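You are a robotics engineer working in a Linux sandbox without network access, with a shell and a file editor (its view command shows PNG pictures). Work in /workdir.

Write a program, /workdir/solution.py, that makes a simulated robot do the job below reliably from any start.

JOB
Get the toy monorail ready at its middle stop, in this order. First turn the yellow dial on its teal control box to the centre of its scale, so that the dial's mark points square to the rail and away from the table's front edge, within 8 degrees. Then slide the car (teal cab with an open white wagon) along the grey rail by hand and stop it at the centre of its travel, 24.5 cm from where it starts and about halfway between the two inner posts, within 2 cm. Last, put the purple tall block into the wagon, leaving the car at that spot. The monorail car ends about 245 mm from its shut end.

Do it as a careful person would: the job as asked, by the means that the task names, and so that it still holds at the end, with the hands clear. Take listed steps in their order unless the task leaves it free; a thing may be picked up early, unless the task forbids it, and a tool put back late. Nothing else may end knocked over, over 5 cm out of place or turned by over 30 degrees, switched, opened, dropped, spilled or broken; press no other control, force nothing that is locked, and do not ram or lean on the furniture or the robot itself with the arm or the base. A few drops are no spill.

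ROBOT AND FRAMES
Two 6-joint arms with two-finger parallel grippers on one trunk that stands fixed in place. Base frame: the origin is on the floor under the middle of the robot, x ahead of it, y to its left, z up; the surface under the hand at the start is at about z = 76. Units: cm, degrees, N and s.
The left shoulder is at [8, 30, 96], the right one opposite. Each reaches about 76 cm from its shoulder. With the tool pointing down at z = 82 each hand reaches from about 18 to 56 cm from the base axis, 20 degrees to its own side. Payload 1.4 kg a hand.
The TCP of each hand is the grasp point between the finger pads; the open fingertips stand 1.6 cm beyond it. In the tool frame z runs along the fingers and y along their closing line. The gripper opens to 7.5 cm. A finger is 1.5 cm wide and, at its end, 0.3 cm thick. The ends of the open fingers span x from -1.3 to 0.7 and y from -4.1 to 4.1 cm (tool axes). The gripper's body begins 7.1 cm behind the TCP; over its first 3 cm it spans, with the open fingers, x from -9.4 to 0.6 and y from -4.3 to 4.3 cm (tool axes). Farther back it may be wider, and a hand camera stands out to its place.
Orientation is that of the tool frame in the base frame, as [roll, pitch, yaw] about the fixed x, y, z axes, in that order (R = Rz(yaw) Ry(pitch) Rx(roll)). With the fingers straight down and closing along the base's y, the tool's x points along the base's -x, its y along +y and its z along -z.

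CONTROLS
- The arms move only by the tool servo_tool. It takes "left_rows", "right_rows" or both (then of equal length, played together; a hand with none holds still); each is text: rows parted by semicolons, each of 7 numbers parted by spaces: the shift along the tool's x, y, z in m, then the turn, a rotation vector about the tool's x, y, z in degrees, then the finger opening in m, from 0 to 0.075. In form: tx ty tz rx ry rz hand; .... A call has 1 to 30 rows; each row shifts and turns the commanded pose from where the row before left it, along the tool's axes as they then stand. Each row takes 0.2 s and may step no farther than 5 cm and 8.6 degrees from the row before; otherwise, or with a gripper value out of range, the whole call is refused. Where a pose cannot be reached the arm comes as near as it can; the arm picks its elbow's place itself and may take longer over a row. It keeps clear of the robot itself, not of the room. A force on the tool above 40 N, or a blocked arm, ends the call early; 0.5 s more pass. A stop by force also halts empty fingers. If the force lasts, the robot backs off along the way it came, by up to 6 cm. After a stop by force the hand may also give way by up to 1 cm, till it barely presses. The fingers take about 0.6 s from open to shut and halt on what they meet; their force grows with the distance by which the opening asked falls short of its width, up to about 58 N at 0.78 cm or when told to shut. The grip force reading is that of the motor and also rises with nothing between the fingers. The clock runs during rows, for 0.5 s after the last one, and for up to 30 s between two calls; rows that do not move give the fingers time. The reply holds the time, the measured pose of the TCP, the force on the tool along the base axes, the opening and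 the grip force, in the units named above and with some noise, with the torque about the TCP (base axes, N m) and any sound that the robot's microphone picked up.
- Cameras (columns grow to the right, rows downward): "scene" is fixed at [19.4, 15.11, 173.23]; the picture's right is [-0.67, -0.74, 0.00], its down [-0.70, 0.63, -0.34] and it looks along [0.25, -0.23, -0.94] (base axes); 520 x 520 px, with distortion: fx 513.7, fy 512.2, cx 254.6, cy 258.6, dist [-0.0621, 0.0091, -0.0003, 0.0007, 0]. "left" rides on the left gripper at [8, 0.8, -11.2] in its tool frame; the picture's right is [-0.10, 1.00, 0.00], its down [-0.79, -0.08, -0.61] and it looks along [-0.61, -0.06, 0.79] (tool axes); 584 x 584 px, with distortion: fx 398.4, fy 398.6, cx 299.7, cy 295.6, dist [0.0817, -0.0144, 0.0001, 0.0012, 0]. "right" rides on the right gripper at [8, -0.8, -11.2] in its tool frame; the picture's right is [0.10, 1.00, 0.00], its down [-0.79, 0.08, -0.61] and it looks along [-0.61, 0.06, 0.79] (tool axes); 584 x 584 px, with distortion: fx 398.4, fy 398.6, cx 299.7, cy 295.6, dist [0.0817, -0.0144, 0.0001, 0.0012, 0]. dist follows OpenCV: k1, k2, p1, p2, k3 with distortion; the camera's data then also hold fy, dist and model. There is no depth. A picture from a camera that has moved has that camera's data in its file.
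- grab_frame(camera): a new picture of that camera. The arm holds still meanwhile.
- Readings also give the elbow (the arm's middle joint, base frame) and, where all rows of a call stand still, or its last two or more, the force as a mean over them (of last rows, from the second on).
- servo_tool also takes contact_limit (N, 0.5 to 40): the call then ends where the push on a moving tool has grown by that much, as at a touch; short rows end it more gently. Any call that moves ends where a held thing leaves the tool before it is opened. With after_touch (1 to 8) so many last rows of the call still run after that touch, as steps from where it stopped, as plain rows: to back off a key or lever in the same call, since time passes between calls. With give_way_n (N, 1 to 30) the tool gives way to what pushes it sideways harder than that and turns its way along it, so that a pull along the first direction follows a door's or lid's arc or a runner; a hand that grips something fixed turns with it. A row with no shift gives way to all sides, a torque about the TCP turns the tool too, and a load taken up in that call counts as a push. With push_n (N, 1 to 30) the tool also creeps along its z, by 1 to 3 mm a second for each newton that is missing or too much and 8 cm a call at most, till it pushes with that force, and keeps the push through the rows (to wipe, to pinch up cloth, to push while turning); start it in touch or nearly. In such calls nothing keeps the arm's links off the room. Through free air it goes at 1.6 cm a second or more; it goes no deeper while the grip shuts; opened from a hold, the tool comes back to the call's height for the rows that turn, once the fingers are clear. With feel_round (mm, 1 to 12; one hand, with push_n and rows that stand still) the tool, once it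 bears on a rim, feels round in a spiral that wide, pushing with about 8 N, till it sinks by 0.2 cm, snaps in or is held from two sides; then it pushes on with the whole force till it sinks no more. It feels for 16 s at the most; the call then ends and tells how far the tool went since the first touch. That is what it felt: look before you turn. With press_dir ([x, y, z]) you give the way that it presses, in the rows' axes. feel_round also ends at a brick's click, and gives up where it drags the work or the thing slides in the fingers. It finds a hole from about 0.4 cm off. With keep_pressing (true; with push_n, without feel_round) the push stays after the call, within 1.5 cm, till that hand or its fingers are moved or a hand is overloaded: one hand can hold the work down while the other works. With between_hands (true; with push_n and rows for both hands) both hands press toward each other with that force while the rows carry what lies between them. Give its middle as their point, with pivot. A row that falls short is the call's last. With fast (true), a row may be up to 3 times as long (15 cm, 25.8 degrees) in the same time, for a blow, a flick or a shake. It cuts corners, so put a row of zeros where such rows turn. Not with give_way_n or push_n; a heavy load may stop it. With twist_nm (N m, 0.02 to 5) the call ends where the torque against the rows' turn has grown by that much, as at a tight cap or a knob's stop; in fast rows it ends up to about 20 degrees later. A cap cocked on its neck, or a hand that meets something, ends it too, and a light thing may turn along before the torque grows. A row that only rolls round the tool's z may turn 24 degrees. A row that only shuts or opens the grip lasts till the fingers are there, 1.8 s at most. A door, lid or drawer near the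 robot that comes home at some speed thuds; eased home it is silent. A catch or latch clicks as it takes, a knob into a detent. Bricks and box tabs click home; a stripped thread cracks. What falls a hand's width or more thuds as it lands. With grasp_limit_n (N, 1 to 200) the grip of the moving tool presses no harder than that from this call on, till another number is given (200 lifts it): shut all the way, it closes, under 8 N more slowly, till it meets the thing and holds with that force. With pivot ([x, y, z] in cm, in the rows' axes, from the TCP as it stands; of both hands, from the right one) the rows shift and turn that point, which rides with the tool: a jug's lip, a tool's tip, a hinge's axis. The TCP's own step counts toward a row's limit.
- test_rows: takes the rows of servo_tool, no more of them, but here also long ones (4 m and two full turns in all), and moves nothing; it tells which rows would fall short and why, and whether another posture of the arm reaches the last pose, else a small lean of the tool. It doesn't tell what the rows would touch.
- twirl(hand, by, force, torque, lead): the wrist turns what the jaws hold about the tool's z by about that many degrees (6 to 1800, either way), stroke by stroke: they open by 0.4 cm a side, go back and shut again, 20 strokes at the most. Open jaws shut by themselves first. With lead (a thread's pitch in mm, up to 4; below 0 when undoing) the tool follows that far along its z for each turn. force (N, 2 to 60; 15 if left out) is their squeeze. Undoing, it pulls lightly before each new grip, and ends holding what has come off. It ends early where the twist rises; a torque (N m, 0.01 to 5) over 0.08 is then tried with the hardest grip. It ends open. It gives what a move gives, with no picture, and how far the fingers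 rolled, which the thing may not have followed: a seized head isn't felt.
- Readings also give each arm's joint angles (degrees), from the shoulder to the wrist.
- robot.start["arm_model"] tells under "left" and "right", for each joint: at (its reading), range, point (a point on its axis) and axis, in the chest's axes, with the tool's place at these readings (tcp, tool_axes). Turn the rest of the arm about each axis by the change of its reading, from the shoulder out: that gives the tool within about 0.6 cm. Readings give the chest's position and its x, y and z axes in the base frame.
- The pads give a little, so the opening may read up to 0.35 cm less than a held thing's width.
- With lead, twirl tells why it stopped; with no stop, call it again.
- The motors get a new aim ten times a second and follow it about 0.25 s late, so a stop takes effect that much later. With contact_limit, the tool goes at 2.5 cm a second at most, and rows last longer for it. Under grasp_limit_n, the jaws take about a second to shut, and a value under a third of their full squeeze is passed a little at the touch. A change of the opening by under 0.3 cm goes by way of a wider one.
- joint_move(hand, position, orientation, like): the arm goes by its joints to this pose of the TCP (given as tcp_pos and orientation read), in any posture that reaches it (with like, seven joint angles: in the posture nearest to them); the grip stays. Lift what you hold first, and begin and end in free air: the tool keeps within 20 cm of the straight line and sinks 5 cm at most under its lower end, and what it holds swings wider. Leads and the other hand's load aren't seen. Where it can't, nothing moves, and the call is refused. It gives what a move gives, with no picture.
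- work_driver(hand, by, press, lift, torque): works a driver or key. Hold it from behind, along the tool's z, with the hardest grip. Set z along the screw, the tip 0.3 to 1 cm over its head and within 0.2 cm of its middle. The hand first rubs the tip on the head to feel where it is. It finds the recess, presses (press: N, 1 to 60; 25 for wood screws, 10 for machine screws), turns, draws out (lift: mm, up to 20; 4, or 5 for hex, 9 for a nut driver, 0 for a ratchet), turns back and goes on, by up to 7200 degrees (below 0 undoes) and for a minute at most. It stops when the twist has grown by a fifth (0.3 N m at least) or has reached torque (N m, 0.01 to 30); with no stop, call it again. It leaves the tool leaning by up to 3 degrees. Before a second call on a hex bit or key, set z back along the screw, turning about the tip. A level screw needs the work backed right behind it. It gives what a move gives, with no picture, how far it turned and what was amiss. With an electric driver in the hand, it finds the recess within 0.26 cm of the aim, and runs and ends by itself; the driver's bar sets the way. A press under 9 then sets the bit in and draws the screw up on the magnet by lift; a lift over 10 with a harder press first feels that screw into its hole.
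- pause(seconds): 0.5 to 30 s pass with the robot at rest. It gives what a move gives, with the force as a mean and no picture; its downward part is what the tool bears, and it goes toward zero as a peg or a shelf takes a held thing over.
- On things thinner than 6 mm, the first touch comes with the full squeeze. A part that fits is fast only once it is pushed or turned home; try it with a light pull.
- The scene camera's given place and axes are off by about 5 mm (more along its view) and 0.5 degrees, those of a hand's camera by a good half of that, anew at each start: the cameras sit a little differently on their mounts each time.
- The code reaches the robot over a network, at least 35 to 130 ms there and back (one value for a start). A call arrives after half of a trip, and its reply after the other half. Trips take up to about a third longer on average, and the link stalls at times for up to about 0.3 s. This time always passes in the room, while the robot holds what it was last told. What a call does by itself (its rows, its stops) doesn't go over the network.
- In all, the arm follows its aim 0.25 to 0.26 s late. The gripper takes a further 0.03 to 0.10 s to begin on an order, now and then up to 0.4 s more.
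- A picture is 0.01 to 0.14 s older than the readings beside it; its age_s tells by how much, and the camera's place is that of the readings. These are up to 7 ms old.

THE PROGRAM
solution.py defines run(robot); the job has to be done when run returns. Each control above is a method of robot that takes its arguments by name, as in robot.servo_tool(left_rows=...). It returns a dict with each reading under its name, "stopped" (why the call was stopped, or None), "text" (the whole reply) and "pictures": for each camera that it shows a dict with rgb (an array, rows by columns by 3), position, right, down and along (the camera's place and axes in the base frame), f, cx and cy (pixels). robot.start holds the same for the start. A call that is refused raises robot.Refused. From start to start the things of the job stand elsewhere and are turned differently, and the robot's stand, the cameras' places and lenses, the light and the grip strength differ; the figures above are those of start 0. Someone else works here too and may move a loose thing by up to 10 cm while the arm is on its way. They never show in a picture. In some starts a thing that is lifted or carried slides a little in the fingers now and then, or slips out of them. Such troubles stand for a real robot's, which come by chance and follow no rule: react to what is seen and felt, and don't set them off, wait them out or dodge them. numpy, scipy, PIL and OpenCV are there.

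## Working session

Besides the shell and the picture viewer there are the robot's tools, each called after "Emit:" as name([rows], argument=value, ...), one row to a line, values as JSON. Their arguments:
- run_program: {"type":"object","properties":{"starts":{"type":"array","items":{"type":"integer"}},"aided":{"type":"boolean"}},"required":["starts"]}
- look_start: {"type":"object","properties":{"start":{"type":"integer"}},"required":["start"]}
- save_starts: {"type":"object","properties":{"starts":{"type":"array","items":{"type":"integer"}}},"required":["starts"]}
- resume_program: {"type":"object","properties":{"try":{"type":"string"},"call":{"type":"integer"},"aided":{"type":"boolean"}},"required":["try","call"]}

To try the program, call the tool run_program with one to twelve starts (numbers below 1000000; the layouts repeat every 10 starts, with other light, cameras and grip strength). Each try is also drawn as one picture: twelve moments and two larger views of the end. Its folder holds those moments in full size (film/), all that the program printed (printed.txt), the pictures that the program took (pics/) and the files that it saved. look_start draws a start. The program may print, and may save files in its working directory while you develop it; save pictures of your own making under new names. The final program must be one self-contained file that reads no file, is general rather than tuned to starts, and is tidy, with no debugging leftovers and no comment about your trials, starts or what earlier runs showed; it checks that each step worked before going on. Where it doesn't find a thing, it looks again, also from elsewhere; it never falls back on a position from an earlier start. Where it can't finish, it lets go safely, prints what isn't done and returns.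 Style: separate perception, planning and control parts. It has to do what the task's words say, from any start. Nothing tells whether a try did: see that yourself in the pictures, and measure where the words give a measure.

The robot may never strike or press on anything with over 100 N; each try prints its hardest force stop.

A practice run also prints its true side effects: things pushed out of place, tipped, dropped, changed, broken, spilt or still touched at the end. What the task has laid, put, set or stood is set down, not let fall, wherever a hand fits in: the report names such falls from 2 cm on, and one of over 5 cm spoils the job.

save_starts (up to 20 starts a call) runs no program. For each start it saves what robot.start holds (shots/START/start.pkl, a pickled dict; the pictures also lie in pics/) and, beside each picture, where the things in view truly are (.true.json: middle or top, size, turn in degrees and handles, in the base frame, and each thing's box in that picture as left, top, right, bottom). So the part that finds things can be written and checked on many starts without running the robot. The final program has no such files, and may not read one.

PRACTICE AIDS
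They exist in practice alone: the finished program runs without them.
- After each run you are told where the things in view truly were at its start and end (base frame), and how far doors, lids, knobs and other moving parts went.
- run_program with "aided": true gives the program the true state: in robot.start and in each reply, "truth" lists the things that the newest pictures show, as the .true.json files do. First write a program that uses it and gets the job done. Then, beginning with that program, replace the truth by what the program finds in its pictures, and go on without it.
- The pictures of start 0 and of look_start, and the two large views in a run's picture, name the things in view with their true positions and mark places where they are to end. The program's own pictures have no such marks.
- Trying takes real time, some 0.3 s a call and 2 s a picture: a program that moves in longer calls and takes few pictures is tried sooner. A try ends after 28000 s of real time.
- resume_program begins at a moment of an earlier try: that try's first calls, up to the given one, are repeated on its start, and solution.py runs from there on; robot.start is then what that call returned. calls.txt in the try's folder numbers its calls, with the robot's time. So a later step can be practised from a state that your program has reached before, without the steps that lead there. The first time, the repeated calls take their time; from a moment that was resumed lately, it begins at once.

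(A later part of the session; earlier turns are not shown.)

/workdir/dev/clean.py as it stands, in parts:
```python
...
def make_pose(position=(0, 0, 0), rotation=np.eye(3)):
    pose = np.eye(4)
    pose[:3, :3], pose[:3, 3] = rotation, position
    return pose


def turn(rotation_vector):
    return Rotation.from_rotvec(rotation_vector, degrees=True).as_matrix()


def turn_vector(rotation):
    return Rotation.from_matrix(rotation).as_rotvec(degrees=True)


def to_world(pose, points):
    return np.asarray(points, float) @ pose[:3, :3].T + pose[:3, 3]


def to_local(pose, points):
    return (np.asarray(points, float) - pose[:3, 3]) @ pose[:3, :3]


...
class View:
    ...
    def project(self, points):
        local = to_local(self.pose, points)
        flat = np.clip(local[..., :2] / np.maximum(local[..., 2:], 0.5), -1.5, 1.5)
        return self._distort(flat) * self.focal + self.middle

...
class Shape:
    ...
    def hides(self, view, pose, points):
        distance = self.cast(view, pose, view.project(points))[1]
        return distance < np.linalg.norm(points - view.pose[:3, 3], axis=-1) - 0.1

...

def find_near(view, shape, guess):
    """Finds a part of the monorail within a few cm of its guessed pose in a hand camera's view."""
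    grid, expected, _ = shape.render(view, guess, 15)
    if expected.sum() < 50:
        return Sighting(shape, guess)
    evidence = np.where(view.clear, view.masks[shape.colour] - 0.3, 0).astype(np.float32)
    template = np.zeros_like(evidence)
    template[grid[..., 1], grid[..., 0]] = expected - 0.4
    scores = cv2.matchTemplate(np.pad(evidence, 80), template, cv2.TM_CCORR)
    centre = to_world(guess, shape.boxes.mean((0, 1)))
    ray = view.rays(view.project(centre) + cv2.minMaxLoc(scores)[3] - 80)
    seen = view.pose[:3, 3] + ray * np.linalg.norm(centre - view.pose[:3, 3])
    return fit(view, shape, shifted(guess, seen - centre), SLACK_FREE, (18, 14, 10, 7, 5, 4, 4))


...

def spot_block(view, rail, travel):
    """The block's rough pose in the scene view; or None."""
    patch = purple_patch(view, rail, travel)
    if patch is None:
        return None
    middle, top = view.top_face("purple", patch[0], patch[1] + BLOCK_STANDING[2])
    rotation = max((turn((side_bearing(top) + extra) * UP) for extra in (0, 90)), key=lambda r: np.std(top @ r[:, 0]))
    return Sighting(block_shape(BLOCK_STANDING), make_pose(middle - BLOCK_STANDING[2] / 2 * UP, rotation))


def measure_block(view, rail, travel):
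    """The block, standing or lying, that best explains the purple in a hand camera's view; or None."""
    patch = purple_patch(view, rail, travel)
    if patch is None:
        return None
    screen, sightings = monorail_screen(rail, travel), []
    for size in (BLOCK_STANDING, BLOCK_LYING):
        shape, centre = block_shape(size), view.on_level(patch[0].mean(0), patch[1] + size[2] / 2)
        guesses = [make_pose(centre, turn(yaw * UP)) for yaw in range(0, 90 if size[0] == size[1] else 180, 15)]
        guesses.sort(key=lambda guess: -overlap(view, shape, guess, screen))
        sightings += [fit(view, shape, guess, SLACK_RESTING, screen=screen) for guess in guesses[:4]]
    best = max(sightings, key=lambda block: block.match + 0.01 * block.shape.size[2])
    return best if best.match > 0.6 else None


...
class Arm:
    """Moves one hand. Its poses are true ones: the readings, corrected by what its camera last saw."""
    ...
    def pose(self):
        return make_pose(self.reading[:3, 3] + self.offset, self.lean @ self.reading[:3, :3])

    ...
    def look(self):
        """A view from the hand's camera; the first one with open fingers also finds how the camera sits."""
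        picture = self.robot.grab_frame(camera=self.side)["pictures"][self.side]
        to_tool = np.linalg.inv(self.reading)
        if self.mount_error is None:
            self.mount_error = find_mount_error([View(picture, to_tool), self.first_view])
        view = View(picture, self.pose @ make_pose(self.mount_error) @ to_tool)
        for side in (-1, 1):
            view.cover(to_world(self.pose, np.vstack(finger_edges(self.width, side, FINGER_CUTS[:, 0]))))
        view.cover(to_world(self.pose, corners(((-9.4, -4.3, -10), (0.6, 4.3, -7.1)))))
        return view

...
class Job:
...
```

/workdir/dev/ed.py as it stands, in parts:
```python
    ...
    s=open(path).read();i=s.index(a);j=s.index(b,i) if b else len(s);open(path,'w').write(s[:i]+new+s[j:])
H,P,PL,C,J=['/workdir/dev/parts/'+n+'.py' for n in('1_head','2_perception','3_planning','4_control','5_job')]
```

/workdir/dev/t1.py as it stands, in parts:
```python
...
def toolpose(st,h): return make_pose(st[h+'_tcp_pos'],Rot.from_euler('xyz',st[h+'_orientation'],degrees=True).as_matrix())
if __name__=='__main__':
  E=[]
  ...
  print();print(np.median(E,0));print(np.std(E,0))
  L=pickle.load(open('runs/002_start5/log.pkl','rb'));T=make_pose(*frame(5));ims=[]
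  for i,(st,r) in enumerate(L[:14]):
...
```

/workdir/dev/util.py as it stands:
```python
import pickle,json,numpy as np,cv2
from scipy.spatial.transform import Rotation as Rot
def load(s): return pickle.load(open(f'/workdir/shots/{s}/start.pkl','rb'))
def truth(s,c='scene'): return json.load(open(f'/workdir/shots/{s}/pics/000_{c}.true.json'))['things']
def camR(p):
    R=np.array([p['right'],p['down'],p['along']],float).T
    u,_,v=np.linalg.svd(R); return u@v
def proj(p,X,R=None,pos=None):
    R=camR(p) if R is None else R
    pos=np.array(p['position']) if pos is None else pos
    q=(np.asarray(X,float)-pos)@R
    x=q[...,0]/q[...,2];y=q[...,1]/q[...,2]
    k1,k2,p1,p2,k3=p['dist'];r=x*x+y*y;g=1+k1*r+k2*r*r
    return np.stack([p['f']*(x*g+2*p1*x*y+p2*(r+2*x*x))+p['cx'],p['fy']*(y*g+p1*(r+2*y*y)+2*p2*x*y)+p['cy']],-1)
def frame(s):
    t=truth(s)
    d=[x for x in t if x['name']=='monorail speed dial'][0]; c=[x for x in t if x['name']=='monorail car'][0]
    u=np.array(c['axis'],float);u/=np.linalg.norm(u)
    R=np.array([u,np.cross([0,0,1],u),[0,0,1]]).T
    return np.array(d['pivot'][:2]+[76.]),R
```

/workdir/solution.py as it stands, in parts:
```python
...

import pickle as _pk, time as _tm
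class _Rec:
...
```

```bash
cd /workdir && cat dev/t1.py | head -40; cat dev/mont.py; cat > dev/replay.py <<'EOF'
"""replay.py RUN [-v] [-cur]: replays a log with the run's own program; prints calls, draws fits."""
import sys,pickle,numpy as np,cv2,inspect,re,types,os
sys.path.insert(0,'/workdir/dev')
from mont import mont
np.set_printoptions(precision=2,suppress=True,linewidth=200)
def loadmod(path):
    src=open(path).read().split('import pickle as _pk')[0]
    m=types.ModuleType('sol');sys.modules['sol']=m;exec(compile(src,path,'exec'),m.__dict__);return m
def draw(S,view,sights):
    im=np.ascontiguousarray(np.clip(view.rgb,0,255).astype(np.uint8))
    im=(255*(im/255.)**0.7).astype(np.uint8)
    for s in sights:
        p=S.to_world(s.pose,s.shape.edge_points)
        p=p[~s.shape.hides(view,s.pose,p)]
        for q in view.project(p):
            x,y=np.round(q).astype(int)
            if 0<=x<im.shape[1] and 0<=y<im.shape[0]: im[y,x]=(255,0,255) if s.shape.colour=='teal' else (0,255,0)
    return im
class End(BaseException): pass
def replay(run,verbose=False,path=None,patch=None):
    log=pickle.load(open(run+'/log.pkl','rb'));S=loadmod(path or run+'/solution.py')
    if patch: patch(S)
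    st=dict(i=0,job=None);views=[]
    class R:
        start=log[0][2]
        class Refused(Exception):pass
        def __getattr__(s,n):
            def f(**k):
                st['i']+=1
                if st['i']>=len(log): raise End
                m,kk,o=log[st['i']]
                if m!=n: print('DIVERGED at',st['i'],m,n); raise End
                if isinstance(o,str): raise R.Refused(o)
                names=[fr.function for fr in inspect.stack(0) if 'replay' not in fr.filename and fr.function not in('run','persist','_play','<module>')][::-1]
                st['ctx']='>'.join(names)
                if verbose and n!='grab_frame':
                    job=st['job'];side='left' if 'left_rows' in k or n=='pause' else 'right';arm=[a for a in job.arms if a.side==side][0]
                    want=arm.pose.copy()
                    for row in k.get(side+'_rows','').split(';'):
                        if row.strip():
                            v=np.array(row.split(),float);want=want@S.make_pose(v[:3]*100,S.turn(v[3:6]))
                    old=arm.reply;arm.reply=o;P=arm.pose;arm.reply=old
                    F=job.site.rail if job.site else np.eye(4)
                    print(f"{st['i']:3d} {o['time']:6.1f} {side[0]} {st['ctx'][-48:]:48s} p{S.to_local(F,P[:3,3])} e{(P-want)[:3,3]@F[:3,:3]} r{S.turn_vector(P[:3,:3]@want[:3,:3].T)@F[:3,:3]} F{np.round(np.array(o[side+'_wrist_force'])@F[:3,:3],1)} w{o[side+'_width']} {o['stopped'] or ''}", *re.findall(r'(?im)^.*sound.*$|^.*heard.*$',o['text']))
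                return o
            return f
    ji=S.Job.__init__
    def init(self,r): st['job']=self;ji(self,r)
    S.Job.__init__=init
    look=S.Arm.look
    def lk(self,*a,**k):
        v=look(self,*a,**k);v.info=dict(i=st['i'],ctx=st['ctx'],pose=self.pose,reading=self.reading,width=self.width,side=self.side,rail=st['job'].site.rail if st['job'].site else None,travel=st['job'].site.travel if st['job'].site else 0);v.s=[];views.append(v);return v
    S.Arm.look=lk
    sc=S.Job.scene
    def scn(self):
        v=sc(self);v.info=dict(i=st['i'],ctx=st['ctx'],side='scene');v.s=[];views.append(v);return v
    S.Job.scene=scn
    depth=[0]
    def hook(name):
        fn=getattr(S,name)
        def g(view,*a,**k):
            depth[0]+=1
            try: o=fn(view,*a,**k)
            finally: depth[0]-=1
            if depth[0]==0 and hasattr(view,'s'):
                if o is not None: view.s.append(o)
                if verbose:
                    F=st['job'].site.rail
                    if o is None: print(f"{st['i']:3d}    {name}: None")
                    else:
                        L=np.linalg.inv(F)@o.pose;print(f"{st['i']:3d}    {name} {o.shape.colour} {o.shape.size} at {L[:3,3]} rot {S.turn_vector(L[:3,:3])} match {o.match:.2f}")
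            return o
        setattr(S,name,g)
    for n in('fit','find_near','measure_block','spot_block','measure_load'):
        if hasattr(S,n): hook(n)
    try: S.run(R())
    except End: pass
    return S,st['job'],views,log
if __name__=='__main__':
    run=sys.argv[1]
    S,job,views,log=replay(run,'-v' in sys.argv,'/workdir/dev/clean.py' if '-cur' in sys.argv else None)
    os.makedirs('/tmp/v',exist_ok=True);os.system('rm -f /tmp/v/*')
    ims=[draw(S,v,v.s) for v in views]
    for v,im in zip(views,ims): cv2.imwrite(f"/tmp/v/{v.info['i']:03d}.png",im[...,::-1])
    print([(v.info['i'],v.info['ctx'].split('>')[-2]) for v in views])
EOF
python3 dev/replay.py runs/006_start5 -v
```

```text
import sys,time;sys.path.insert(0,'dev')
from util import load,truth,frame,pickle,Rot
from mont import mont
exec(open('dev/parts/1_head.py').read()+open('dev/parts/2_perception.py').read())
np.set_printoptions(precision=2,suppress=True,linewidth=200)
def draw(view,sights,gamma=.6):
    im=(255*(view.rgb[...,::-1]/255)**gamma).astype(np.uint8).copy()
    for s in sights:
        if s is None: continue
        pts,_=s.shape.outline(view,s.pose)
        for u,v in np.round(view.project(to_world(s.pose,pts))).astype(int): cv2.circle(im,(int(u),int(v)),0 if len(im)<550 else 1,(0,0,255),-1)
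    return im
def toolpose(st,h): return make_pose(st[h+'_tcp_pos'],Rot.from_euler('xyz',st[h+'_orientation'],degrees=True).as_matrix())
if __name__=='__main__':
  E=[]
  for s in range(60):
    d=load(s);v=View(d['pictures']['scene']);O,F=frame(s);T=make_pose(O,F);t=time.time()
    r=find_monorail(v)
    if r is None: print(s,'none',end=';');continue
    b=spot_block(v,r,0);tb=[x for x in truth(s) if 'block' in x['name']][0];c=find_cab(v,r)
    E.append([*to_local(T,r[:3,3])[:2],wrap(bearing(r[:3,0])-bearing(F[:,0])),9 if c is None else to_local(r,c)[0]-18,*(to_local(r,b.pose[:3,3])-to_local(T,tb['centre'])),wrap(2*(bearing(b.pose[:3,0])-tb['yaw']))/2,time.time()-t])
    if abs(E[-1][2])>1.5 or abs(E[-1][3])>.5 or max(np.abs(E[-1][4:7]))>.9 or abs(E[-1][7])>10:print(s,np.array(E[-1]))
  print();print(np.median(E,0));print(np.std(E,0))
  L=pickle.load(open('runs/002_start5/log.pkl','rb'));T=make_pose(*frame(5));ims=[]
  for i,(st,r) in enumerate(L[:14]):
    tool=toolpose(st,'left');p=r['pictures']['left'];t=time.time()
    v=View(p,np.linalg.inv(tool));m=find_mount_error([v]);print(i,end=' ')
    v=View(p,make_pose(tool[:3,:3]@m))
    for side in(-1,1): v.cover(to_world(tool,np.vstack(finger_edges(7.5,side,FINGER_CUTS[:,0]))))
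    if i>=12:
        s=measure_block(v,T,0);print(s.pose[:3,3],bearing(s.pose[:3,0]),s.shape.size,s.match)
    else:
        s=find_near(v,BOX_SHAPE if 6<=i<=10 else CAR_SHAPE,T);C=T@np.linalg.inv(s.pose)
        print((C@tool-tool)[:3,3],turn_vector(C[:3,:3]),round(s.match,2),np.array(read_dial(v,s.pose)) if 6<=i<=10 else '')
    ims.append(draw(v,[s])[:330])
  mont([ims[i] for i in (1,2,3,7,9,13)],'dev/a.png')
import sys,cv2,numpy as np
def mont(ims,out,cols=3,scale=1.0,labels=None):
    h=max(i.shape[0] for i in ims);w=max(i.shape[1] for i in ims);o=[]
    for k,i in enumerate(ims):
        c=np.zeros((h,w,3),np.uint8);c[:i.shape[0],:i.shape[1]]=i
        c=cv2.resize(c,None,fx=scale,fy=scale,interpolation=cv2.INTER_AREA if scale<1 else cv2.INTER_CUBIC)
        cv2.putText(c,str(labels[k] if labels else k),(4,c.shape[0]-6),0,.55,(255,255,255),1);o.append(c)
    while len(o)%cols:o.append(o[0]*0)
    cv2.imwrite(out,np.vstack([np.hstack(o[i:i+cols]) for i in range(0,len(o),cols)]))
if __name__=='__main__':
    fs=sys.argv[4:]
    mont([cv2.imread(f) for f in fs],sys.argv[1],int(sys.argv[2]),float(sys.argv[3]),[f.split('/')[-1][:-4] for f in fs])
  1    0.9 l survey>make_room>park>travel>rise>move           p[39.2  30.09 90.34] e[-0.16  0.04 -0.66] r[0.01 0.9  0.  ] F[ 2.2 -0.8 -1.8] w7.5 
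  2    4.0 l survey>make_room>park>travel                     p[16.07 47.64 96.13] e[0.07 0.3  0.22] r[ 0.35 -0.78 -0.2 ] F[2.6 1.  1.4] w7.5 
  3    4.8 l survey>make_room>park>travel>settle>move         p[16.03 47.31 95.96] e[ 0.03 -0.03  0.05] r[-0.11 -0.4   0.3 ] F[0.4 3.5 1.2] w7.5 
  4    5.8 r survey>make_room>park>travel>rise>move           p[ 39.71 -30.27  90.33] e[-0.1  -0.04 -0.67] r[-0.   1.  -0.1] F[-0.5  0.  -2.9] w7.52 
  5    8.9 r survey>make_room>park>travel                     p[ 16.14 -47.46  96.03] e[ 0.14 -0.16  0.12] r[-0.08 -0.86  0.3 ] F[ 1.9 -4.5  1.4] w7.52 
  6    9.7 r survey>make_room>park>travel>settle>move         p[ 16.01 -47.24  96.01] e[0.01 0.06 0.1 ] r[-0.06 -0.5   0.  ] F[-0.1 -1.  -0.6] w7.52 
  8   14.0 l centre_dial>travel                               p[-0.21  0.45 15.36] e[-0.21  0.27  0.36] r[ 0.5   0.58 -0.44] F[ 4.2  6.3 -0.7] w7.5 
  9   14.8 l centre_dial>travel>settle>move                   p[-0.29  0.02 13.96] e[-0.29 -0.16  0.48] r[-0.5   0.19  0.07] F[ 0.4 -0.8  1.2] w7.5 
 10   15.6 l centre_dial>travel>settle>move                   p[ 0.07  0.4  12.98] e[ 0.07  0.21 -0.5 ] r[ 0.4  -0.29  0.19] F[ 4.4  8.8 -1.3] w7.5 
 11    find_near teal [10.    8.9   3.35] at [ 1.13  0.06 -0.64] rot [ 2.95 -1.34  0.33] match 0.92
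 12   16.8 l centre_dial>settle>move                          p[-0.02  0.03 12.46] e[ 0.01 -0.09 -0.04] r[-0.65  0.09  0.11] F[ 1.8  4.2 -1.6] w7.5 
 13    find_near teal [10.    8.9   3.35] at [-0.06  0.09  0.06] rot [ 0.04 -0.21 -0.03] match 0.92
 14   18.3 l centre_dial>turn_dial>set_fingers                p[ 0.08 -0.05 12.42] e[0.   0.   0.01] r[0. 0. 0.] F[ 1.6  3.5 -0.2] w5.02 
 15   19.4 l centre_dial>turn_dial>move                       p[-0.12 -0.03  9.72] e[ 0.02 -0.05  0.24] r[-0.04  0.12 -0.31] F[0.4 0.  1.2] w5.02 
 16   20.7 l centre_dial>turn_dial>lower>settle>move          p[-0.1   0.16  8.2 ] e[0.01 0.07 0.13] r[ 0.09  0.07 -0.19] F[-1.1 -2.1  1.3] w5.02 
 17   21.7 l centre_dial>turn_dial>lower>settle>move          p[-0.1   0.11  7.13] e[-0.01 -0.    0.05] r[ 0.09  0.08 -0.09] F[0.5 0.4 1.8] w5.02 
 18   22.6 l centre_dial>turn_dial>lower>settle>move          p[0.01 0.29 6.19] e[ 0.09  0.15 -0.29] r[-0.09  0.02  0.12] F[-3.3 -6.1  0.6] w5.02 
 19   23.3 l centre_dial>turn_dial>lower>settle>move          p[0.09 0.4  6.24] e[ 0.14  0.21 -0.25] r[ 0.38 -0.12  0.08] F[ 2.7  5.6 -0.4] w5.02 
 20   25.7 l centre_dial>turn_dial>set_fingers                p[-0.05  0.14  6.29] e[-0.14 -0.26  0.05] r[-0.34  0.1   0.26] F[0.5 1.1 1.5] w2.76 
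 21   29.3 l centre_dial>turn_dial>move                       p[-0.12  0.07  6.26] e[-0.17 -0.07 -0.03] r[ 0.24 -0.05  0.41] F[-1.8 -2.5  1.4] w2.76  heard: click
 22   30.9 l centre_dial>turn_dial>set_fingers                p[-0.24  0.26  6.18] e[-0.12  0.19 -0.08] r[ 0.12  0.34 -0.5 ] F[-2.5 -3.4  1.5] w7.46 
 23   31.8 l centre_dial>turn_dial>move                       p[-0.01  0.65  8.05] e[ 0.15  0.23 -1.12] r[ 1.35 -0.69  0.04] F[-0.2  0.3 -1.9] w7.47 
 24   33.0 l centre_dial>settle>move                          p[ 0.15  0.18 12.64] e[ 0.03 -0.23  0.14] r[-0.51 -0.52 -0.46] F[ 0.5  0.2 -3.2] w7.47 
 25    find_near teal [10.    8.9   3.35] at [-0.01 -0.03  0.05] rot [0.04 0.01 0.02] match 0.92
The dial stands 0.1 degrees from the centre of its scale.
 26   34.1 l e_car>survey_car>make_room>park>travel>rise>move p[ 0.15  0.26 14.97] e[-0.08 -0.09 -0.02] r[ 0.2  -0.11 -0.08] F[ 0.2  0.  -2.5] w7.47 
 27   38.1 l slide_car>survey_car>make_room>park>travel       p[37.16 31.24 20.06] e[-0.42  0.05  2.8 ] r[-0.87 -0.11  0.61] F[ 3.1 -3.   1. ] w7.47 
 28   38.9 l car>survey_car>make_room>park>travel>settle>move p[37.06 31.31 19.89] e[-0.25  0.11 -0.02] r[-0.17  0.5   0.07] F[ 1.1 -1.6 -0.2] w7.47 
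 30   43.4 l slide_car>push_car>travel                        p[ 8.17  0.93 16.55] e[ 0.49  0.41 -2.49] r[ 0.45  0.12 -0.61] F[-0.1 -2.3  0.4] w7.47 
 31   44.2 l slide_car>push_car>travel>settle>move            p[ 8.07  0.27 16.79] e[ 0.16 -0.21  0.14] r[-0.43  0.27  0.37] F[-1.8 -3.8  0.7] w7.47 
 32    find_near teal [10.96  5.    5.3 ] at [ 0.19  0.04 -0.23] rot [-1.73  0.39 -0.26] match 0.85
 33   48.9 l slide_car>push_car>set_fingers                   p[ 7.62 -0.27 17.05] e[-0.04 -0.01 -0.02] r[-0.1  -0.18  0.18] F[0.7 0.7 0.1] w0.0 
 34   50.2 l slide_car>push_car>settle>move                   p[ 7.7  -0.58 12.67] e[-0.11 -0.1   0.37] r[-0.3  -0.03  0.32] F[-0.9 -0.3  3.2] w0.0 
 35   50.9 l slide_car>push_car>settle>move                   p[ 7.86 -0.28 12.17] e[-0.04  0.1  -0.12] r[-0.01 -0.23  0.  ] F[ 0.6  3.6 -0.1] w0.0 
 36    find_near teal [10.96  5.    5.3 ] at [-0.61 -0.06  0.26] rot [-0.06  0.81 -0.22] match 0.89
 37   52.0 l slide_car>push_car>lower>settle>move             p[ 7.96 -0.36 11.46] e[0.06 0.03 0.05] r[ 0.26 -0.22 -0.16] F[0.1 1.3 0.4] w0.0 
 38   53.0 l slide_car>push_car>lower>settle>move             p[ 7.88 -0.45 10.52] e[-0.02 -0.06  0.11] r[-0.14  0.05 -0.18] F[-0.3 -1.   2.5] w0.0 
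 39   53.8 l slide_car>push_car>lower>settle>move             p[ 7.91 -0.33  9.79] e[ 0.01  0.06 -0.01] r[-0.14  0.05 -0.18] F[-0.4 -2.5  2.2] w0.0 
 40   55.5 l slide_car>push_car>move                          p[10.39 -0.22  9.05] e[-0.22  0.15 -0.74] r[0.96 0.15 0.17] F[-3.5 -6.5 -0.4] w0.0 
 41    find_near teal [10.96  5.    5.3 ] at [ 2.   -0.01  0.05] rot [ 0.3  -0.47  0.33] match 0.92
 42   57.0 l slide_car>push_car>move                          p[12.41 -0.33  8.88] e[ 0.04  0.05 -0.13] r[0.56 0.17 0.04] F[-2.4 -4.1 -0.6] w0.0 
 43    find_near teal [10.96  5.    5.3 ] at [ 3.97 -0.07 -0.14] rot [-0.02 -0.47  0.45] match 0.91
 44   60.2 l slide_car>push_car>move                          p[18.65 -0.38  9.1 ] e[0.04 0.06 0.23] r[-0.12  0.01 -0.1 ] F[-1.1 -2.  -0.5] w0.0 
 45    find_near teal [10.96  5.    5.3 ] at [10.1  -0.01 -0.12] rot [-0.04 -0.33  0.47] match 0.90
 46   63.5 l slide_car>push_car>move                          p[24.78 -0.25  9.24] e[-0.12  0.25  0.41] r[-0.37 -0.19  0.2 ] F[-1.1  4.2 -0.7] w0.0 
 47    find_near teal [10.96  5.    5.3 ] at [16.07  0.03  0.05] rot [0.24 0.63 0.09] match 0.91
 48   66.8 l slide_car>push_car>move                          p[31.2  -0.59  9.28] e[ 0.1  -0.08  0.38] r[-0.9  -0.09 -0.03] F[-2.8  7.3 -0.2] w0.0 
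 49    find_near teal [10.96  5.    5.3 ] at [22.58  0.02 -0.04] rot [-0.02 -0.11  0.24] match 0.90
 50   68.4 l slide_car>push_car>move                          p[33.   -0.6   9.17] e[-0.14 -0.17  0.21] r[-0.38  0.2  -0.07] F[-2.5  3.8 -0.2] w0.0 
 51    find_near teal [10.96  5.    5.3 ] at [24.38 -0.02  0.03] rot [0.12 0.01 0.06] match 0.90
 52   69.3 l slide_car>push_car>move                          p[32.46 -0.52  8.99] e[ 0.47  0.03 -0.18] r[ 0.3   0.08 -0.15] F[ 1.  -2.4 -0.3] w0.0 
 53   70.7 l e_car>survey_car>make_room>park>travel>rise>move p[32.22 -0.3  14.11] e[-0.36  0.03 -0.89] r[ 1.    0.35 -0.19] F[ 0.5 -3.3 -1.5] w0.0 
 54   73.1 l slide_car>survey_car>make_room>park>travel       p[37.11 30.74 20.4 ] e[-1.1  -0.49  1.58] r[-1.12 -0.55 -0.13] F[ 2.5 -2.7  0.9] w0.0 
 55   73.8 l car>survey_car>make_room>park>travel>settle>move p[37.12 31.37 20.09] e[-0.2   0.18  0.19] r[ 0.02 -0.37  0.35] F[-0.1 -2.6  2.2] w0.0 
The car stands 25.0 cm from its shut end.
 57    spot_block purple [3. 2. 3.] at [39.36 10.65  1.5 ] rot [  0.     0.   -17.89] match 0.00
 58   75.6 l load_block>seek_block>set_fingers                p[37.09 31.43 19.95] e[-0.03  0.06 -0.14] r[0.25 0.44 0.08] F[-1.6  0.6  0.3] w7.5 
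 59   77.6 l load_block>seek_block>travel                     p[38.55 12.78 15.  ] e[ 0.84  0.62 -0.59] r[ 0.69  0.2  -0.01] F[-3.9  7.2 -0.9] w7.5 
 60   78.3 l load_block>seek_block>travel>settle>move         p[38.59 12.06 13.74] e[ 0.35 -0.23  0.22] r[-0.8  -0.64 -0.15] F[ 1.9 -1.5  2.4] w7.5 
 61    measure_block purple [3. 2. 3.] at [38.06 10.96  1.5 ] rot [  0.02   0.01 -16.56] match 0.99
 62   79.9 l load_block>pick_block>travel>rise>move           p[38.38 12.28 14.21] e[-0.24  0.18 -0.79] r[ 0.84  0.53 -0.03] F[-2.1  3.9 -1.6] w7.5 
 63   82.3 l load_block>pick_block>travel                     p[37.75 10.8  15.12] e[-0.07 -0.27  0.06] r[ 0.07  0.45 -0.15] F[ 4.1 -5.4 -0.6] w7.5 
 64   83.6 l load_block>pick_block>travel>settle>move         p[37.9  10.72  8.18] e[ 0.21 -0.07  0.62] r[-1.02 -0.58  0.2 ] F[-0.1 -0.3  2.3] w7.5 
 65   84.4 l load_block>pick_block>travel>settle>move         p[37.83 11.13  7.5 ] e[-0.    0.12 -0.05] r[ 0.02 -0.06  0.29] F[ 0.  -0.9  1.2] w7.5 
 66    measure_block purple [3. 2. 3.] at [38.85 10.92  1.3 ] rot [  0.55  -0.24 -16.97] match 0.91
 67   88.2 l load_block>pick_block>set_fingers                p[37.79 11.1   7.45] e[-0.04 -0.03 -0.05] r[ 0.18 -0.06 -0.03] F[-0.6  1.6  0.5] w3.98 
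 68   89.0 l load_block>pick_block>move                       p[38.5  11.05  6.36] e[-0.09  0.12  0.01] r[-0.05  0.04  0.05] F[-2.9  3.3  1.9] w3.98 
 69   90.6 l load_block>pick_block>lower>settle>move          p[38.88 10.84  4.09] e[ 0.31 -0.07  0.12] r[-0.2  -0.12  0.03] F[-0.4  0.4  1.7] w3.98 
 70   91.3 l load_block>pick_block>lower>settle>move          p[38.67 11.02  3.9 ] e[ 0.05  0.03 -0.07] r[ 0.12 -0.02 -0.08] F[-0.2 -0.8  2.3] w3.98 
 71   92.3 l load_block>pick_block>lower>settle>move          p[38.58 11.05  2.99] e[-0.02  0.09  0.02] r[ 0.12 -0.02 -0.18] F[ 1.1 -0.8  0.9] w3.98 
 72   93.1 l load_block>pick_block>lower>settle>move          p[38.63 11.05  2.45] e[0.03 0.09 0.08] r[-0.14  0.07 -0.08] F[ 0.  -0.7  2.4] w3.98 
 73   95.1 l load_block>pick_block>set_fingers                p[38.5  11.12  2.24] e[-0.13  0.07 -0.21] r[0.45 0.17 0.03] F[0.4 0.6 0.9] w1.97 
 74   96.3 l load_block>pick_block>move                       p[38.45 11.18  5.63] e[-0.24  0.07 -0.74] r[ 0.67  0.44 -0.06] F[ 2.4 -3.4 -3. ] w1.97 
 75    fit purple [3. 2. 3.] at [38.69 11.04  5.15] rot [  1.3    2.11 -16.91] match 0.85
 76   99.8 l load_block>place_block>move                      p[37.61  0.29 14.22] e[ 0.27 -0.29  0.47] r[-0.99 -0.47  0.11] F[-2.7  7.9 -0.6] w1.97 
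 77    find_near teal [10.96  5.    5.3 ] at [23.7   0.47  0.42] rot [-0.18  2.25 -1.98] match 0.89
 78    fit purple [3. 2. 3.] at [38.36  0.2  14.  ] rot [ -0.29  -4.97 -89.02] match 0.83
 79  101.5 l load_block>place_block>settle>move               p[37.61  0.1  12.53] e[0.15 0.09 0.24] r[ 0.08 -0.34  0.68] F[-0.2  1.4  1.4] w1.97 
 80  102.3 l load_block>place_block>settle>move               p[37.52  0.09 12.32] e[0.1  0.03 0.02] r[-0.02 -0.26  0.34] F[ 0.8 -0.2  2. ] w1.97 
 81    find_near teal [10.96  5.    5.3 ] at [24.92  0.02  0.11] rot [ 0.1   0.   -0.17] match 0.88
 82    fit purple [3. 2. 3.] at [37.59  0.2  11.92] rot [ -3.12  -3.27 -91.04] match 0.86
 83  103.5 l load_block>place_block>settle>move               p[37.29 -0.02 11.54] e[-0.14  0.02  0.04] r[ 0.2   0.46 -0.39] F[ 1.5 -2.8  1.6] w1.97 
 84  104.3 l load_block>place_block>settle>move               p[37.32 -0.06 11.26] e[-0.09 -0.04 -0.24] r[-0.1   0.28 -0.22] F[ 1.3 -1.7  1.5] w1.97 
 85  105.1 l load_block>place_block>settle>move               p[37.35 -0.05 11.26] e[-0.06 -0.04 -0.24] r[ 0.1  -0.1  -0.26] F[ 2.7 -5.2  1.4] w1.97 
 86  105.9 l load_block>place_block>settle>move               p[37.45 -0.01 11.28] e[ 0.04  0.   -0.22] r[ 0.1  -0.1  -0.16] F[ 0.  -0.3 -1.2] w1.97 
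 87  107.0 l load_block>place_block>lower>settle>move         p[37.42 -0.1  10.54] e[-0.02 -0.04  0.64] r[-0.3  -0.1  -0.07] F[-1.7  2.1  1.7] w1.97 
 88  107.9 l load_block>place_block>lower>settle>move         p[37.38 -0.14 10.03] e[-0.04 -0.1   0.14] r[-0.5  -0.19 -0.03] F[ 1.1 -1.1  2.7] w1.97 
 89  108.8 l load_block>place_block>lower>settle>move         p[37.42 -0.03  9.57] e[-0.01  0.01  0.28] r[0.09 0.   0.  ] F[ 0.4 -0.7  5. ] w1.97 
 90  109.5 l load_block>place_block>lower>settle>move         p[37.41 -0.05  9.56] e[-0.01 -0.02  0.27] r[-0.01  0.   -0.  ] F[ 0.  -0.2  4.4] w1.97 
 91    find_near teal [10.96  5.    5.3 ] at [25.07  0.02  0.  ] rot [0.35 0.   0.05] match 0.86
 92    fit purple [3. 2. 3.] at [37.31  0.    8.96] rot [  0.38   1.01 -90.77] match 0.71
 93  111.2 l load_block>place_block>set_fingers               p[37.37  0.01  9.41] e[ 0.03  0.03 -0.15] r[-0.1 -0.  -0. ] F[-0.5  2.6  3.1] w2.63 
 94  113.1 l load_block>place_block>move                      p[37.09  0.36 11.13] e[-0.21  0.22 -1.78] r[ 1.59  0.76 -0.07] F[ 2.4 -3.7 -1.7] w2.63 
 95  114.5 l load_block>set_fingers                           p[37.18  0.26 11.48] e[ 0.09 -0.1   0.35] r[-0.2  -0.09  0.23] F[-0.5 -1.2 -2.1] w7.54 
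 96    find_near teal [10.96  5.    5.3 ] at [25.61  0.    0.07] rot [-0.3  -0.11  0.13] match 0.87
 97    measure_block purple [3. 2. 3.] at [37.81 -0.22  8.78] rot [-0.31 -0.5  89.99] match 0.94
 98  116.8 l block>survey_car>make_room>park>travel>rise>move p[37.19  0.33 14.72] e[ 0.08  0.05 -0.28] r[0.2  0.1  0.07] F[-0.8 -0.  -2.2] w7.54 
 99  120.5 l load_block>survey_car>make_room>park>travel      p[37.47 30.73 20.2 ] e[ 0.51 -0.61  1.24] r[-1.03 -0.26 -0.52] F[ 4.1 -3.8  1.6] w7.54 
100  121.3 l ock>survey_car>make_room>park>travel>settle>move p[37.24 31.32 19.99] e[-0.07  0.13  0.09] r[-0.22 -0.02  0.17] F[ 2.9 -2.8  1.3] w7.54 
The block is in the wagon, and the car 25.6 cm from its shut end.
[(7, 'survey'), (11, 'sight_dial'), (13, 'sight_dial'), (25, 'sight_dial'), (29, 'survey_car'), (32, 'sight_car'), (36, 'sight_car'), (41, 'sight_car'), (43, 'sight_car'), (45, 'sight_car'), (47, 'sight_car'), (49, 'sight_car'), (51, 'sight_car'), (56, 'survey_car'), (57, 'survey_car'), (61, 'sight_block'), (66, 'sight_block'), (75, 'sight_load'), (77, 'sight_car'), (78, 'sight_load'), (81, 'sight_car'), (82, 'sight_load'), (91, 'sight_car'), (92, 'sight_load'), (96, 'sight_car'), (97, 'sight_block'), (101, 'survey_car')]
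```

```bash
cd /workdir && python3 dev/mont.py dev/a.png 3 0.9 /tmp/v/{013,036,051,066,077,091,096,097,075}.png; python3 dev/replay.py runs/006_start0 -v | cut -c1-175 | sed -n '7,200p'
```

```text
  8   13.2 r centre_dial>travel                               p[-0.6   0.68 14.87] e[-0.6   0.5  -0.13] r[0.7  0.39 0.17] F[-6.3  2.8 -1.9] w7.5 
  9   14.0 r centre_dial>travel>settle>move                   p[ 0.33  0.03 13.8 ] e[ 0.33 -0.15  0.32] r[-0.5  -0.77 -0.12] F[-3.5  0.5  0.7] w7.5 
 10    find_near teal [10.    8.9   3.35] at [-0.47 -0.49 -0.57] rot [1.31 0.9  3.45] match 0.92
 11   15.4 r centre_dial>settle>move                          p[ 0.08  0.19 12.5 ] e[0.09 0.01 0.01] r[-0.44  0.21 -0.17] F[0.5 1.6 0.9] w7.5 
 12    find_near teal [10.    8.9   3.35] at [-0.02 -0.09  0.04] rot [-0.06 -0.23 -0.03] match 0.92
 13   16.9 r centre_dial>turn_dial>set_fingers                p[ 0.11  0.28 12.29] e[-0.04  0.01 -0.16] r[ 0.1   0.29 -0.08] F[-0.1  0.2  0.5] w5.0 
 14   18.0 r centre_dial>turn_dial>move                       p[ 0.15 -0.01  9.65] e[ 0.19 -0.13  0.18] r[-0.05 -0.18 -0.07] F[-2.1  0.9  2.1] w5.0 
 15   19.2 r centre_dial>turn_dial>lower>settle>move          p[-0.09  0.18  8.09] e[-0.06  0.04  0.02] r[-0.09 -0.09  0.1 ] F[0.1 0.8 2.1] w5.0 
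 16   20.3 r centre_dial>turn_dial>lower>settle>move          p[-0.07  0.12  7.05] e[-0.02 -0.03 -0.02] r[-0.12  0.01  0.08] F[-0.1  0.6  1.5] w5.0 
 17   21.1 r centre_dial>turn_dial>lower>settle>move          p[-0.09  0.19  6.49] e[-0.04  0.03  0.02] r[-0.06  0.13  0.15] F[0.6 0.  2.1] w5.0 
 18   23.4 r centre_dial>turn_dial>set_fingers                p[-0.    0.3   6.17] e[ 0.08  0.11 -0.32] r[ 0.42 -0.26  0.  ] F[0.9 0.2 0.4] w2.76 
 19   27.1 r centre_dial>turn_dial>move                       p[-0.06  0.43  6.15] e[-0.25  0.21 -0.03] r[ 0.48 -0.15  0.82] F[-1.7  1.  -0.5] w2.76 
 20   28.4 r centre_dial>turn_dial>set_fingers                p[0.06 0.4  6.25] e[ 0.12 -0.03  0.1 ] r[-0.21 -0.05 -0.88] F[-2.   1.2 -0.2] w7.46 
 21   29.4 r centre_dial>turn_dial>move                       p[-0.21  0.58  8.44] e[-0.24  0.11 -0.81] r[0.74 1.19 0.06] F[ 0.3 -0.1 -2.2] w7.46 
 22   30.5 r centre_dial>settle>move                          p[-0.06 -0.05 12.5 ] e[ 0.01 -0.31  0.02] r[-0.67  0.34 -0.32] F[ 4.6 -0.9 -0.8] w7.46 
 23    find_near teal [10.    8.9   3.35] at [ 0.03 -0.02  0.05] rot [-0.12 -0.06 -0.03] match 0.91
The dial stands 0.9 degrees from the centre of its scale.
 24   31.6 r e_car>survey_car>make_room>park>travel>rise>move p[-0.24  0.05 14.97] e[-0.14  0.05 -0.03] r[-0.   -0.1   0.03] F[ 1.1  0.2 -2.2] w7.46 
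 25   35.3 r slide_car>survey_car>make_room>park>travel       p[-37.2   -4.24  20.02] e[ 0.35 -2.82  0.45] r[ 0.04 -0.35  0.11] F[-0.2 -5.   1.4] w7.46 
 26   36.1 r car>survey_car>make_room>park>travel>settle>move p[-37.27  -3.8   19.96] e[ 0.04 -0.08  0.07] r[ 0.13 -0.37  0.11] F[-0.3 -2.5  1.3] w7.46 
 28   43.4 l slide_car>push_car>travel                        p[ 8.23  1.11 16.29] e[ 0.32  0.27 -0.13] r[0.4  0.17 0.46] F[ 0.6 11.5 -3. ] w7.52 
 29   44.1 l slide_car>push_car>travel>settle>move            p[ 8.    0.85 16.46] e[0.09 0.   0.04] r[-0.2   0.25  0.2 ] F[ 1.8 13.3 -3.2] w7.52 
 30    find_near teal [10.96  5.    5.3 ] at [-0.28 -1.16  0.28] rot [-3.38 -1.42 -4.23] match 0.84
 31   46.1 l slide_car>push_car>set_fingers                   p[ 8.45  1.6  16.13] e[ 0.   -0.07  0.05] r[-0.2 -0.  -0.2] F[-0.6 -1.1  1.6] w0.0 
 32   47.3 l slide_car>push_car>settle>move                   p[ 7.83 -0.48 12.7 ] e[-0.11 -0.39  0.53] r[-0.48 -0.15  0.53] F[ 0.3 -0.1  2.1] w0.0 
 33   48.0 l slide_car>push_car>settle>move                   p[ 7.82 -0.28 12.17] e[-0.05 -0.04 -0.1 ] r[0.01 0.03 0.  ] F[-0.3 -1.5  0.9] w0.0 
 34    find_near teal [10.96  5.    5.3 ] at [ 0.16 -0.27  0.  ] rot [-0.2  -1.61  1.14] match 0.91
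 35   48.9 l slide_car>push_car>lower>settle>move             p[ 8.04 -0.26 11.63] e[ 0.16 -0.02  0.27] r[ 0.1   0.17 -0.42] F[ 0.1 -4.9  2.3] w0.0 
 36   49.7 l slide_car>push_car>lower>settle>move             p[ 7.85 -0.15 10.99] e[-0.04  0.12 -0.38] r[ 0.3  -0.25 -0.16] F[ 0.2 -2.5  2.5] w0.0 
 37   50.5 l slide_car>push_car>lower>settle>move             p[ 7.89 -0.41 10.66] e[ 0.02 -0.18  0.31] r[-0.4  -0.22 -0.12] F[-0.4  0.3  1.8] w0.0 
 38   51.2 l slide_car>push_car>lower>settle>move             p[ 7.95 -0.29 10.2 ] e[ 0.07 -0.04 -0.17] r[-0.08  0.08 -0.06] F[0.1 6.7 1.6] w0.0 
 39   52.0 l slide_car>push_car>lower>settle>move             p[ 7.75 -0.23  9.78] e[-0.13  0.02  0.01] r[ 0.22  0.14 -0.03] F[ 0.3 -4.5  0.1] w0.0 
 40   52.8 l slide_car>push_car>lower>settle>move             p[ 7.97 -0.2   9.61] e[ 0.06  0.06 -0.14] r[0.33 0.13 0.16] F[ 1.   8.  -0.9] w0.0 
 41   54.4 l slide_car>push_car>move                          p[10.31 -0.34  9.51] e[-0.3  -0.2  -0.11] r[0.04 0.3  0.17] F[-0.2 -0.4  0.1] w0.0 
 42    find_near teal [10.96  5.    5.3 ] at [1.56 0.05 0.03] rot [ 0.7   0.23 -0.04] match 0.94
 43   56.1 l slide_car>push_car>move                          p[12.46 -0.21  9.32] e[-0.13 -0.09  0.43] r[-0.48 -0.17  0.06] F[-0.3  8.   1.1] w0.0 
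 44    find_near teal [10.96  5.    5.3 ] at [ 3.81  0.03 -0.04] rot [ 0.08 -0.06 -0.03] match 0.93
 45   59.3 l slide_car>push_car>move                          p[18.75 -0.39  8.95] e[ 0.04 -0.49  0.3 ] r[ 0.12 -0.27 -0.34] F[-2.8 16.6 -1. ] w0.0 
 46    find_near teal [10.96  5.    5.3 ] at [10.22  0.13 -0.08] rot [-0.24 -0.26 -0.19] match 0.91
 47   62.5 l slide_car>push_car>move                          p[24.93 -0.19  8.81] e[ 0.1  -0.32  0.17] r[ 0.35  0.03 -0.02] F[-3.   7.5  0.7] w0.0 
 48    find_near teal [10.96  5.    5.3 ] at [16.47  0.08  0.04] rot [ 0.11 -0.3   0.19] match 0.91
 49   65.8 l slide_car>push_car>move                          p[31.04 -0.25  8.99] e[ 0.04 -0.38  0.42] r[-0.14  0.09  0.31] F[-0.3 -1.1  0.4] w0.0 
 50    find_near teal [10.96  5.    5.3 ] at [22.59  0.15 -0.  ] rot [ 0.27 -0.55  0.09] match 0.91
 51   67.5 l slide_car>push_car>move                          p[33.01 -0.29  8.54] e[-0.   -0.23 -0.21] r[ 0.54  0.35 -0.06] F[ 1.2 -5.1  1.3] w0.0 
 52    find_near teal [10.96  5.    5.3 ] at [24.68  0.08  0.  ] rot [ 0.22 -0.24  0.09] match 0.90
 53   68.4 l slide_car>push_car>move                          p[32.43  0.07  7.3 ] e[ 0.41  0.47 -1.28] r[ 0.81  0.16 -0.06] F[  8.1 -15.   -1. ] w0.0 
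 54   69.7 l e_car>survey_car>make_room>park>travel>rise>move p[32.51 -0.18 16.41] e[-0.49  0.08  1.44] r[-1.76 -0.87  0.09] F[-5.4 11.3 -2. ] w0.0 
 55   75.5 l slide_car>survey_car>make_room>park>travel       p[29.15 64.1  20.44] e[ 3.18  0.6  -2.7 ] r[ 0.81 -0.01 -0.65] F[4.  0.  0.4] w0.0 
 56   76.2 l car>survey_car>make_room>park>travel>settle>move p[28.53 64.07 19.96] e[-0.24  0.09  0.03] r[0.42 0.78 0.1 ] F[ 2.5 -1.2  3. ] w0.0 
The car stands 24.3 cm from its shut end.
 58    spot_block purple [3. 2. 3.] at [36.16 14.44  1.5 ] rot [ 0.    0.   69.01] match 0.00
 59   77.9 l load_block>seek_block>set_fingers                p[28.48 64.02 19.98] e[-0.05 -0.05  0.02] r[-0.16 -0.15  0.1 ] F[0.5 0.1 0.5] w7.47 
 60   81.7 l load_block>seek_block>travel                     p[34.27 17.99 15.41] e[-1.63 -0.52  2.93] r[-0.45 -0.23  0.27] F[ 1.3 -1.7  0.9] w7.47 
 61   82.6 l load_block>seek_block>travel>settle>move         p[34.1  17.75 13.16] e[ 0.21 -0.25  0.17] r[-0.56 -0.26 -0.03] F[-0.5  1.5  2. ] w7.47 
 62    measure_block purple [3. 2. 3.] at [35.65 14.88  0.85] rot [-1.06  0.66 72.72] match 0.92
 63   84.2 l load_block>pick_block>travel>rise>move           p[34.04 17.87 14.76] e[-0.2   0.2  -0.23] r[ 0.16  0.11 -0.11] F[-3.5  6.  -2.4] w7.47 
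 64   86.7 l load_block>pick_block>travel                     p[35.22 15.05 14.11] e[-0.1  -0.05 -0.68] r[ 1.43  0.81 -0.26] F[ 4.1 -8.9  0.5] w7.47 
 65   88.1 l load_block>pick_block>travel>settle>move         p[35.26 14.64  7.82] e[ 0.63 -0.71  1.04] r[-1.53 -0.75  0.3 ] F[ 2.  -4.4  0.1] w7.47 
 66   88.8 l load_block>pick_block>travel>settle>move         p[35.16 15.01  6.97] e[ 0.08 -0.07  0.19] r[-0.4  -0.22  0.29] F[-0.2  0.5  1.5] w7.47 
 67    measure_block purple [3. 2. 3.] at [36.22 15.21  0.84] rot [ 1.02 -0.89 71.99] match 0.95
 68   91.3 l load_block>pick_block>set_fingers                p[35.14 15.02  6.95] e[-0.01  0.01 -0.02] r[ 0.07 -0.02  0.07] F[-0.3  0.7  1.6] w4.94 
 69   92.1 l load_block>pick_block>move                       p[35.68 15.31  5.71] e[ 0.04 -0.12  0.  ] r[ 0.52 -0.16 -0.2 ] F[-0.3 -2.2 -0.2] w4.94 
 70   93.6 l load_block>pick_block>lower>settle>move          p[35.79 15.47  3.43] e[0.22 0.01 0.09] r[ 0.31  0.01 -0.09] F[-2.1  3.4  3.5] w4.94 
 71   94.5 l load_block>pick_block>lower>settle>move          p[35.78 15.46  2.17] e[ 0.1   0.06 -0.16] r[ 0.56  0.14 -0.07] F[-0.4 -0.4  1.7] w4.94 
 72   95.3 l load_block>pick_block>lower>settle>move          p[35.78 15.09  1.91] e[ 0.06 -0.28  0.18] r[-0.64 -0.22 -0.22] F[ 0.4 -1.1  1.9] w4.94 
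 73   96.0 l load_block>pick_block>lower>settle>move          p[35.75 15.26  1.78] e[ 0.02 -0.1   0.03] r[-0.43  0.02 -0.07] F[-0.2  0.8  1.9] w4.94 
 74   98.0 l load_block>pick_block>set_fingers                p[35.73 15.41  1.56] e[-0.02  0.15 -0.22] r[0.35 0.21 0.19] F[-1.1  0.5  1.5] w2.94 
 75   99.2 l load_block>pick_block>move                       p[35.44 15.95  4.23] e[-0.63  0.78 -1.48] r[ 1.27  0.86 -0.07] F[-0.4  0.2 -3. ] w2.94 
 76    fit purple [2. 3. 3.] at [35.84 15.86  3.32] rot [  2.19  -0.67 -18.24] match 0.67
 77  102.4 l load_block>place_block>move                      p[36.9   0.31 15.72] e[-1.22  0.14  2.73] r[-1.35 -1.   -0.14] F[-7.9 16.  -2. ] w2.94 
 78    find_near teal [10.96  5.    5.3 ] at [24.83  0.45 -0.13] rot [ 0.7  -0.19 -0.73] match 0.81
 79    fit purple [2. 3. 3.] at [36.54 -0.47 14.94] rot [ -0.72  -2.89 -84.33] match 0.70
 80  104.4 l load_block>place_block>settle>move               p[36.61  0.67 12.79] e[ 0.21 -0.08 -0.03] r[0.05 0.4  0.64] F[-0.4 -0.7 -0.3] w2.94 
 81    find_near teal [10.96  5.    5.3 ] at [24.56  0.13  0.38] rot [-0.96  1.22 -0.91] match 0.88
 82    fit purple [2. 3. 3.] at [36.13 -0.16 11.8 ] rot [  0.77  -0.6  -82.89] match 0.73
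 83  105.5 l load_block>place_block>settle>move               p[36.56  0.71 11.95] e[-0.13 -0.08 -0.01] r[ 0.58 -0.22 -0.08] F[-6.3  9.  -1.8] w2.94 
 84  106.3 l load_block>place_block>settle>move               p[36.77  0.65 11.73] e[ 0.02 -0.07 -0.24] r[-0.02 -0.17 -0.02] F[ 1.  -3.2  0.5] w2.94 
 85  107.0 l load_block>place_block>settle>move               p[36.77  0.66 11.73] e[ 0.02 -0.04 -0.26] r[-0.02 -0.17 -0.02] F[-2.6  2.8 -0.5] w2.94 
 86  107.8 l load_block>place_block>settle>move               p[36.78  0.69 12.03] e[ 0.03 -0.    0.04] r[-0.23  0.23 -0.03] F[-3.8  7.7 -0.7] w2.94 
 87  108.6 l load_block>place_block>lower>settle>move         p[36.65  0.82 11.37] e[-0.05  0.08 -0.02] r[ 0.35  0.46 -0.18] F[ 1.8 -3.6  1.6] w2.94 
 88  109.6 l load_block>place_block>lower>settle>move         p[36.67  0.77 10.18] e[-0.02  0.01 -0.2 ] r[ 0.16  0.31 -0.12] F[ 2.7 -5.8  0.7] w2.94 
 89  110.3 l load_block>place_block>lower>settle>move         p[36.79  0.81 10.18] e[ 0.04  0.1  -0.2 ] r[0.18 0.17 0.12] F[ 4.1 -6.2 -0.4] w2.94 
 90  111.1 l load_block>place_block>lower>settle>move         p[36.86  0.5  10.14] e[ 0.13 -0.22  0.36] r[-0.61 -0.32  0.06] F[ 2.1 -4.4  1.2] w2.94 
 91  111.9 l load_block>place_block>lower>settle>move         p[36.72  0.64  9.8 ] e[ 0.01 -0.07 -0.  ] r[-0.12 -0.04 -0.05] F[ 2.6 -4.6  0.8] w2.94 
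 92    find_near teal [10.96  5.    5.3 ] at [24.21 -0.2  -0.19] rot [ 0.49 -0.95  0.61] match 0.87
 93    fit purple [2. 3. 3.] at [37.01  0.03  8.91] rot [ -1.62   0.67 -85.19] match 0.53
 94  113.5 l load_block>place_block>set_fingers               p[37.07  0.84  9.72] e[ 0.06  0.04 -0.05] r[ 0.01 -0.    0.1 ] F[ 2.2 -3.7 -0.3] w3.66 
 95  115.4 l load_block>place_block>move                      p[37.02  0.91 12.83] e[-0.31  0.2  -0.38] r[ 0.19  0.14 -0.06] F[-2.1  4.  -1.6] w3.66 
 96  116.8 l load_block>set_fingers                           p[37.06  0.88 13.15] e[ 0.04 -0.03  0.32] r[-0.09 -0.2   0.02] F[-3.5  5.3 -0.6] w7.49 
 97    find_near teal [10.96  5.    5.3 ] at [24.37  0.03  0.07] rot [-0.32  0.62 -0.41] match 0.88
 98    measure_block purple [3. 2. 3.] at [36.99  0.56  8.88] rot [-0.21 -0.11  8.56] match 0.95
 99  118.9 l block>survey_car>make_room>park>travel>rise>move p[37.    0.68 16.05] e[-0.12 -0.12  1.05] r[-0.99 -0.68 -0.02] F[-4.   6.7 -1.2] w7.49 
100  124.6 l load_block>survey_car>make_room>park>travel      p[29.2  64.12 20.25] e[ 4.81  1.18 -3.11] r[ 0.78  0.17 -0.46] F[3.9 0.4 1.7] w7.49 
101  125.4 l ock>survey_car>make_room>park>travel>settle>move p[28.64 63.95 19.95] e[-0.15 -0.01  0.02] r[0.4  0.87 0.08] F[2.8 0.6 1.2] w7.49 
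The block is in the wagon, and the car 24.4 cm from its shut end.
[(7, 'survey'), (10, 'sight_dial'), (12, 'sight_dial'), (23, 'sight_dial'), (27, 'survey_car'), (30, 'sight_car'), (34, 'sight_car'), (42, 'sight_car'), (44, 'sight_car'), (46
```

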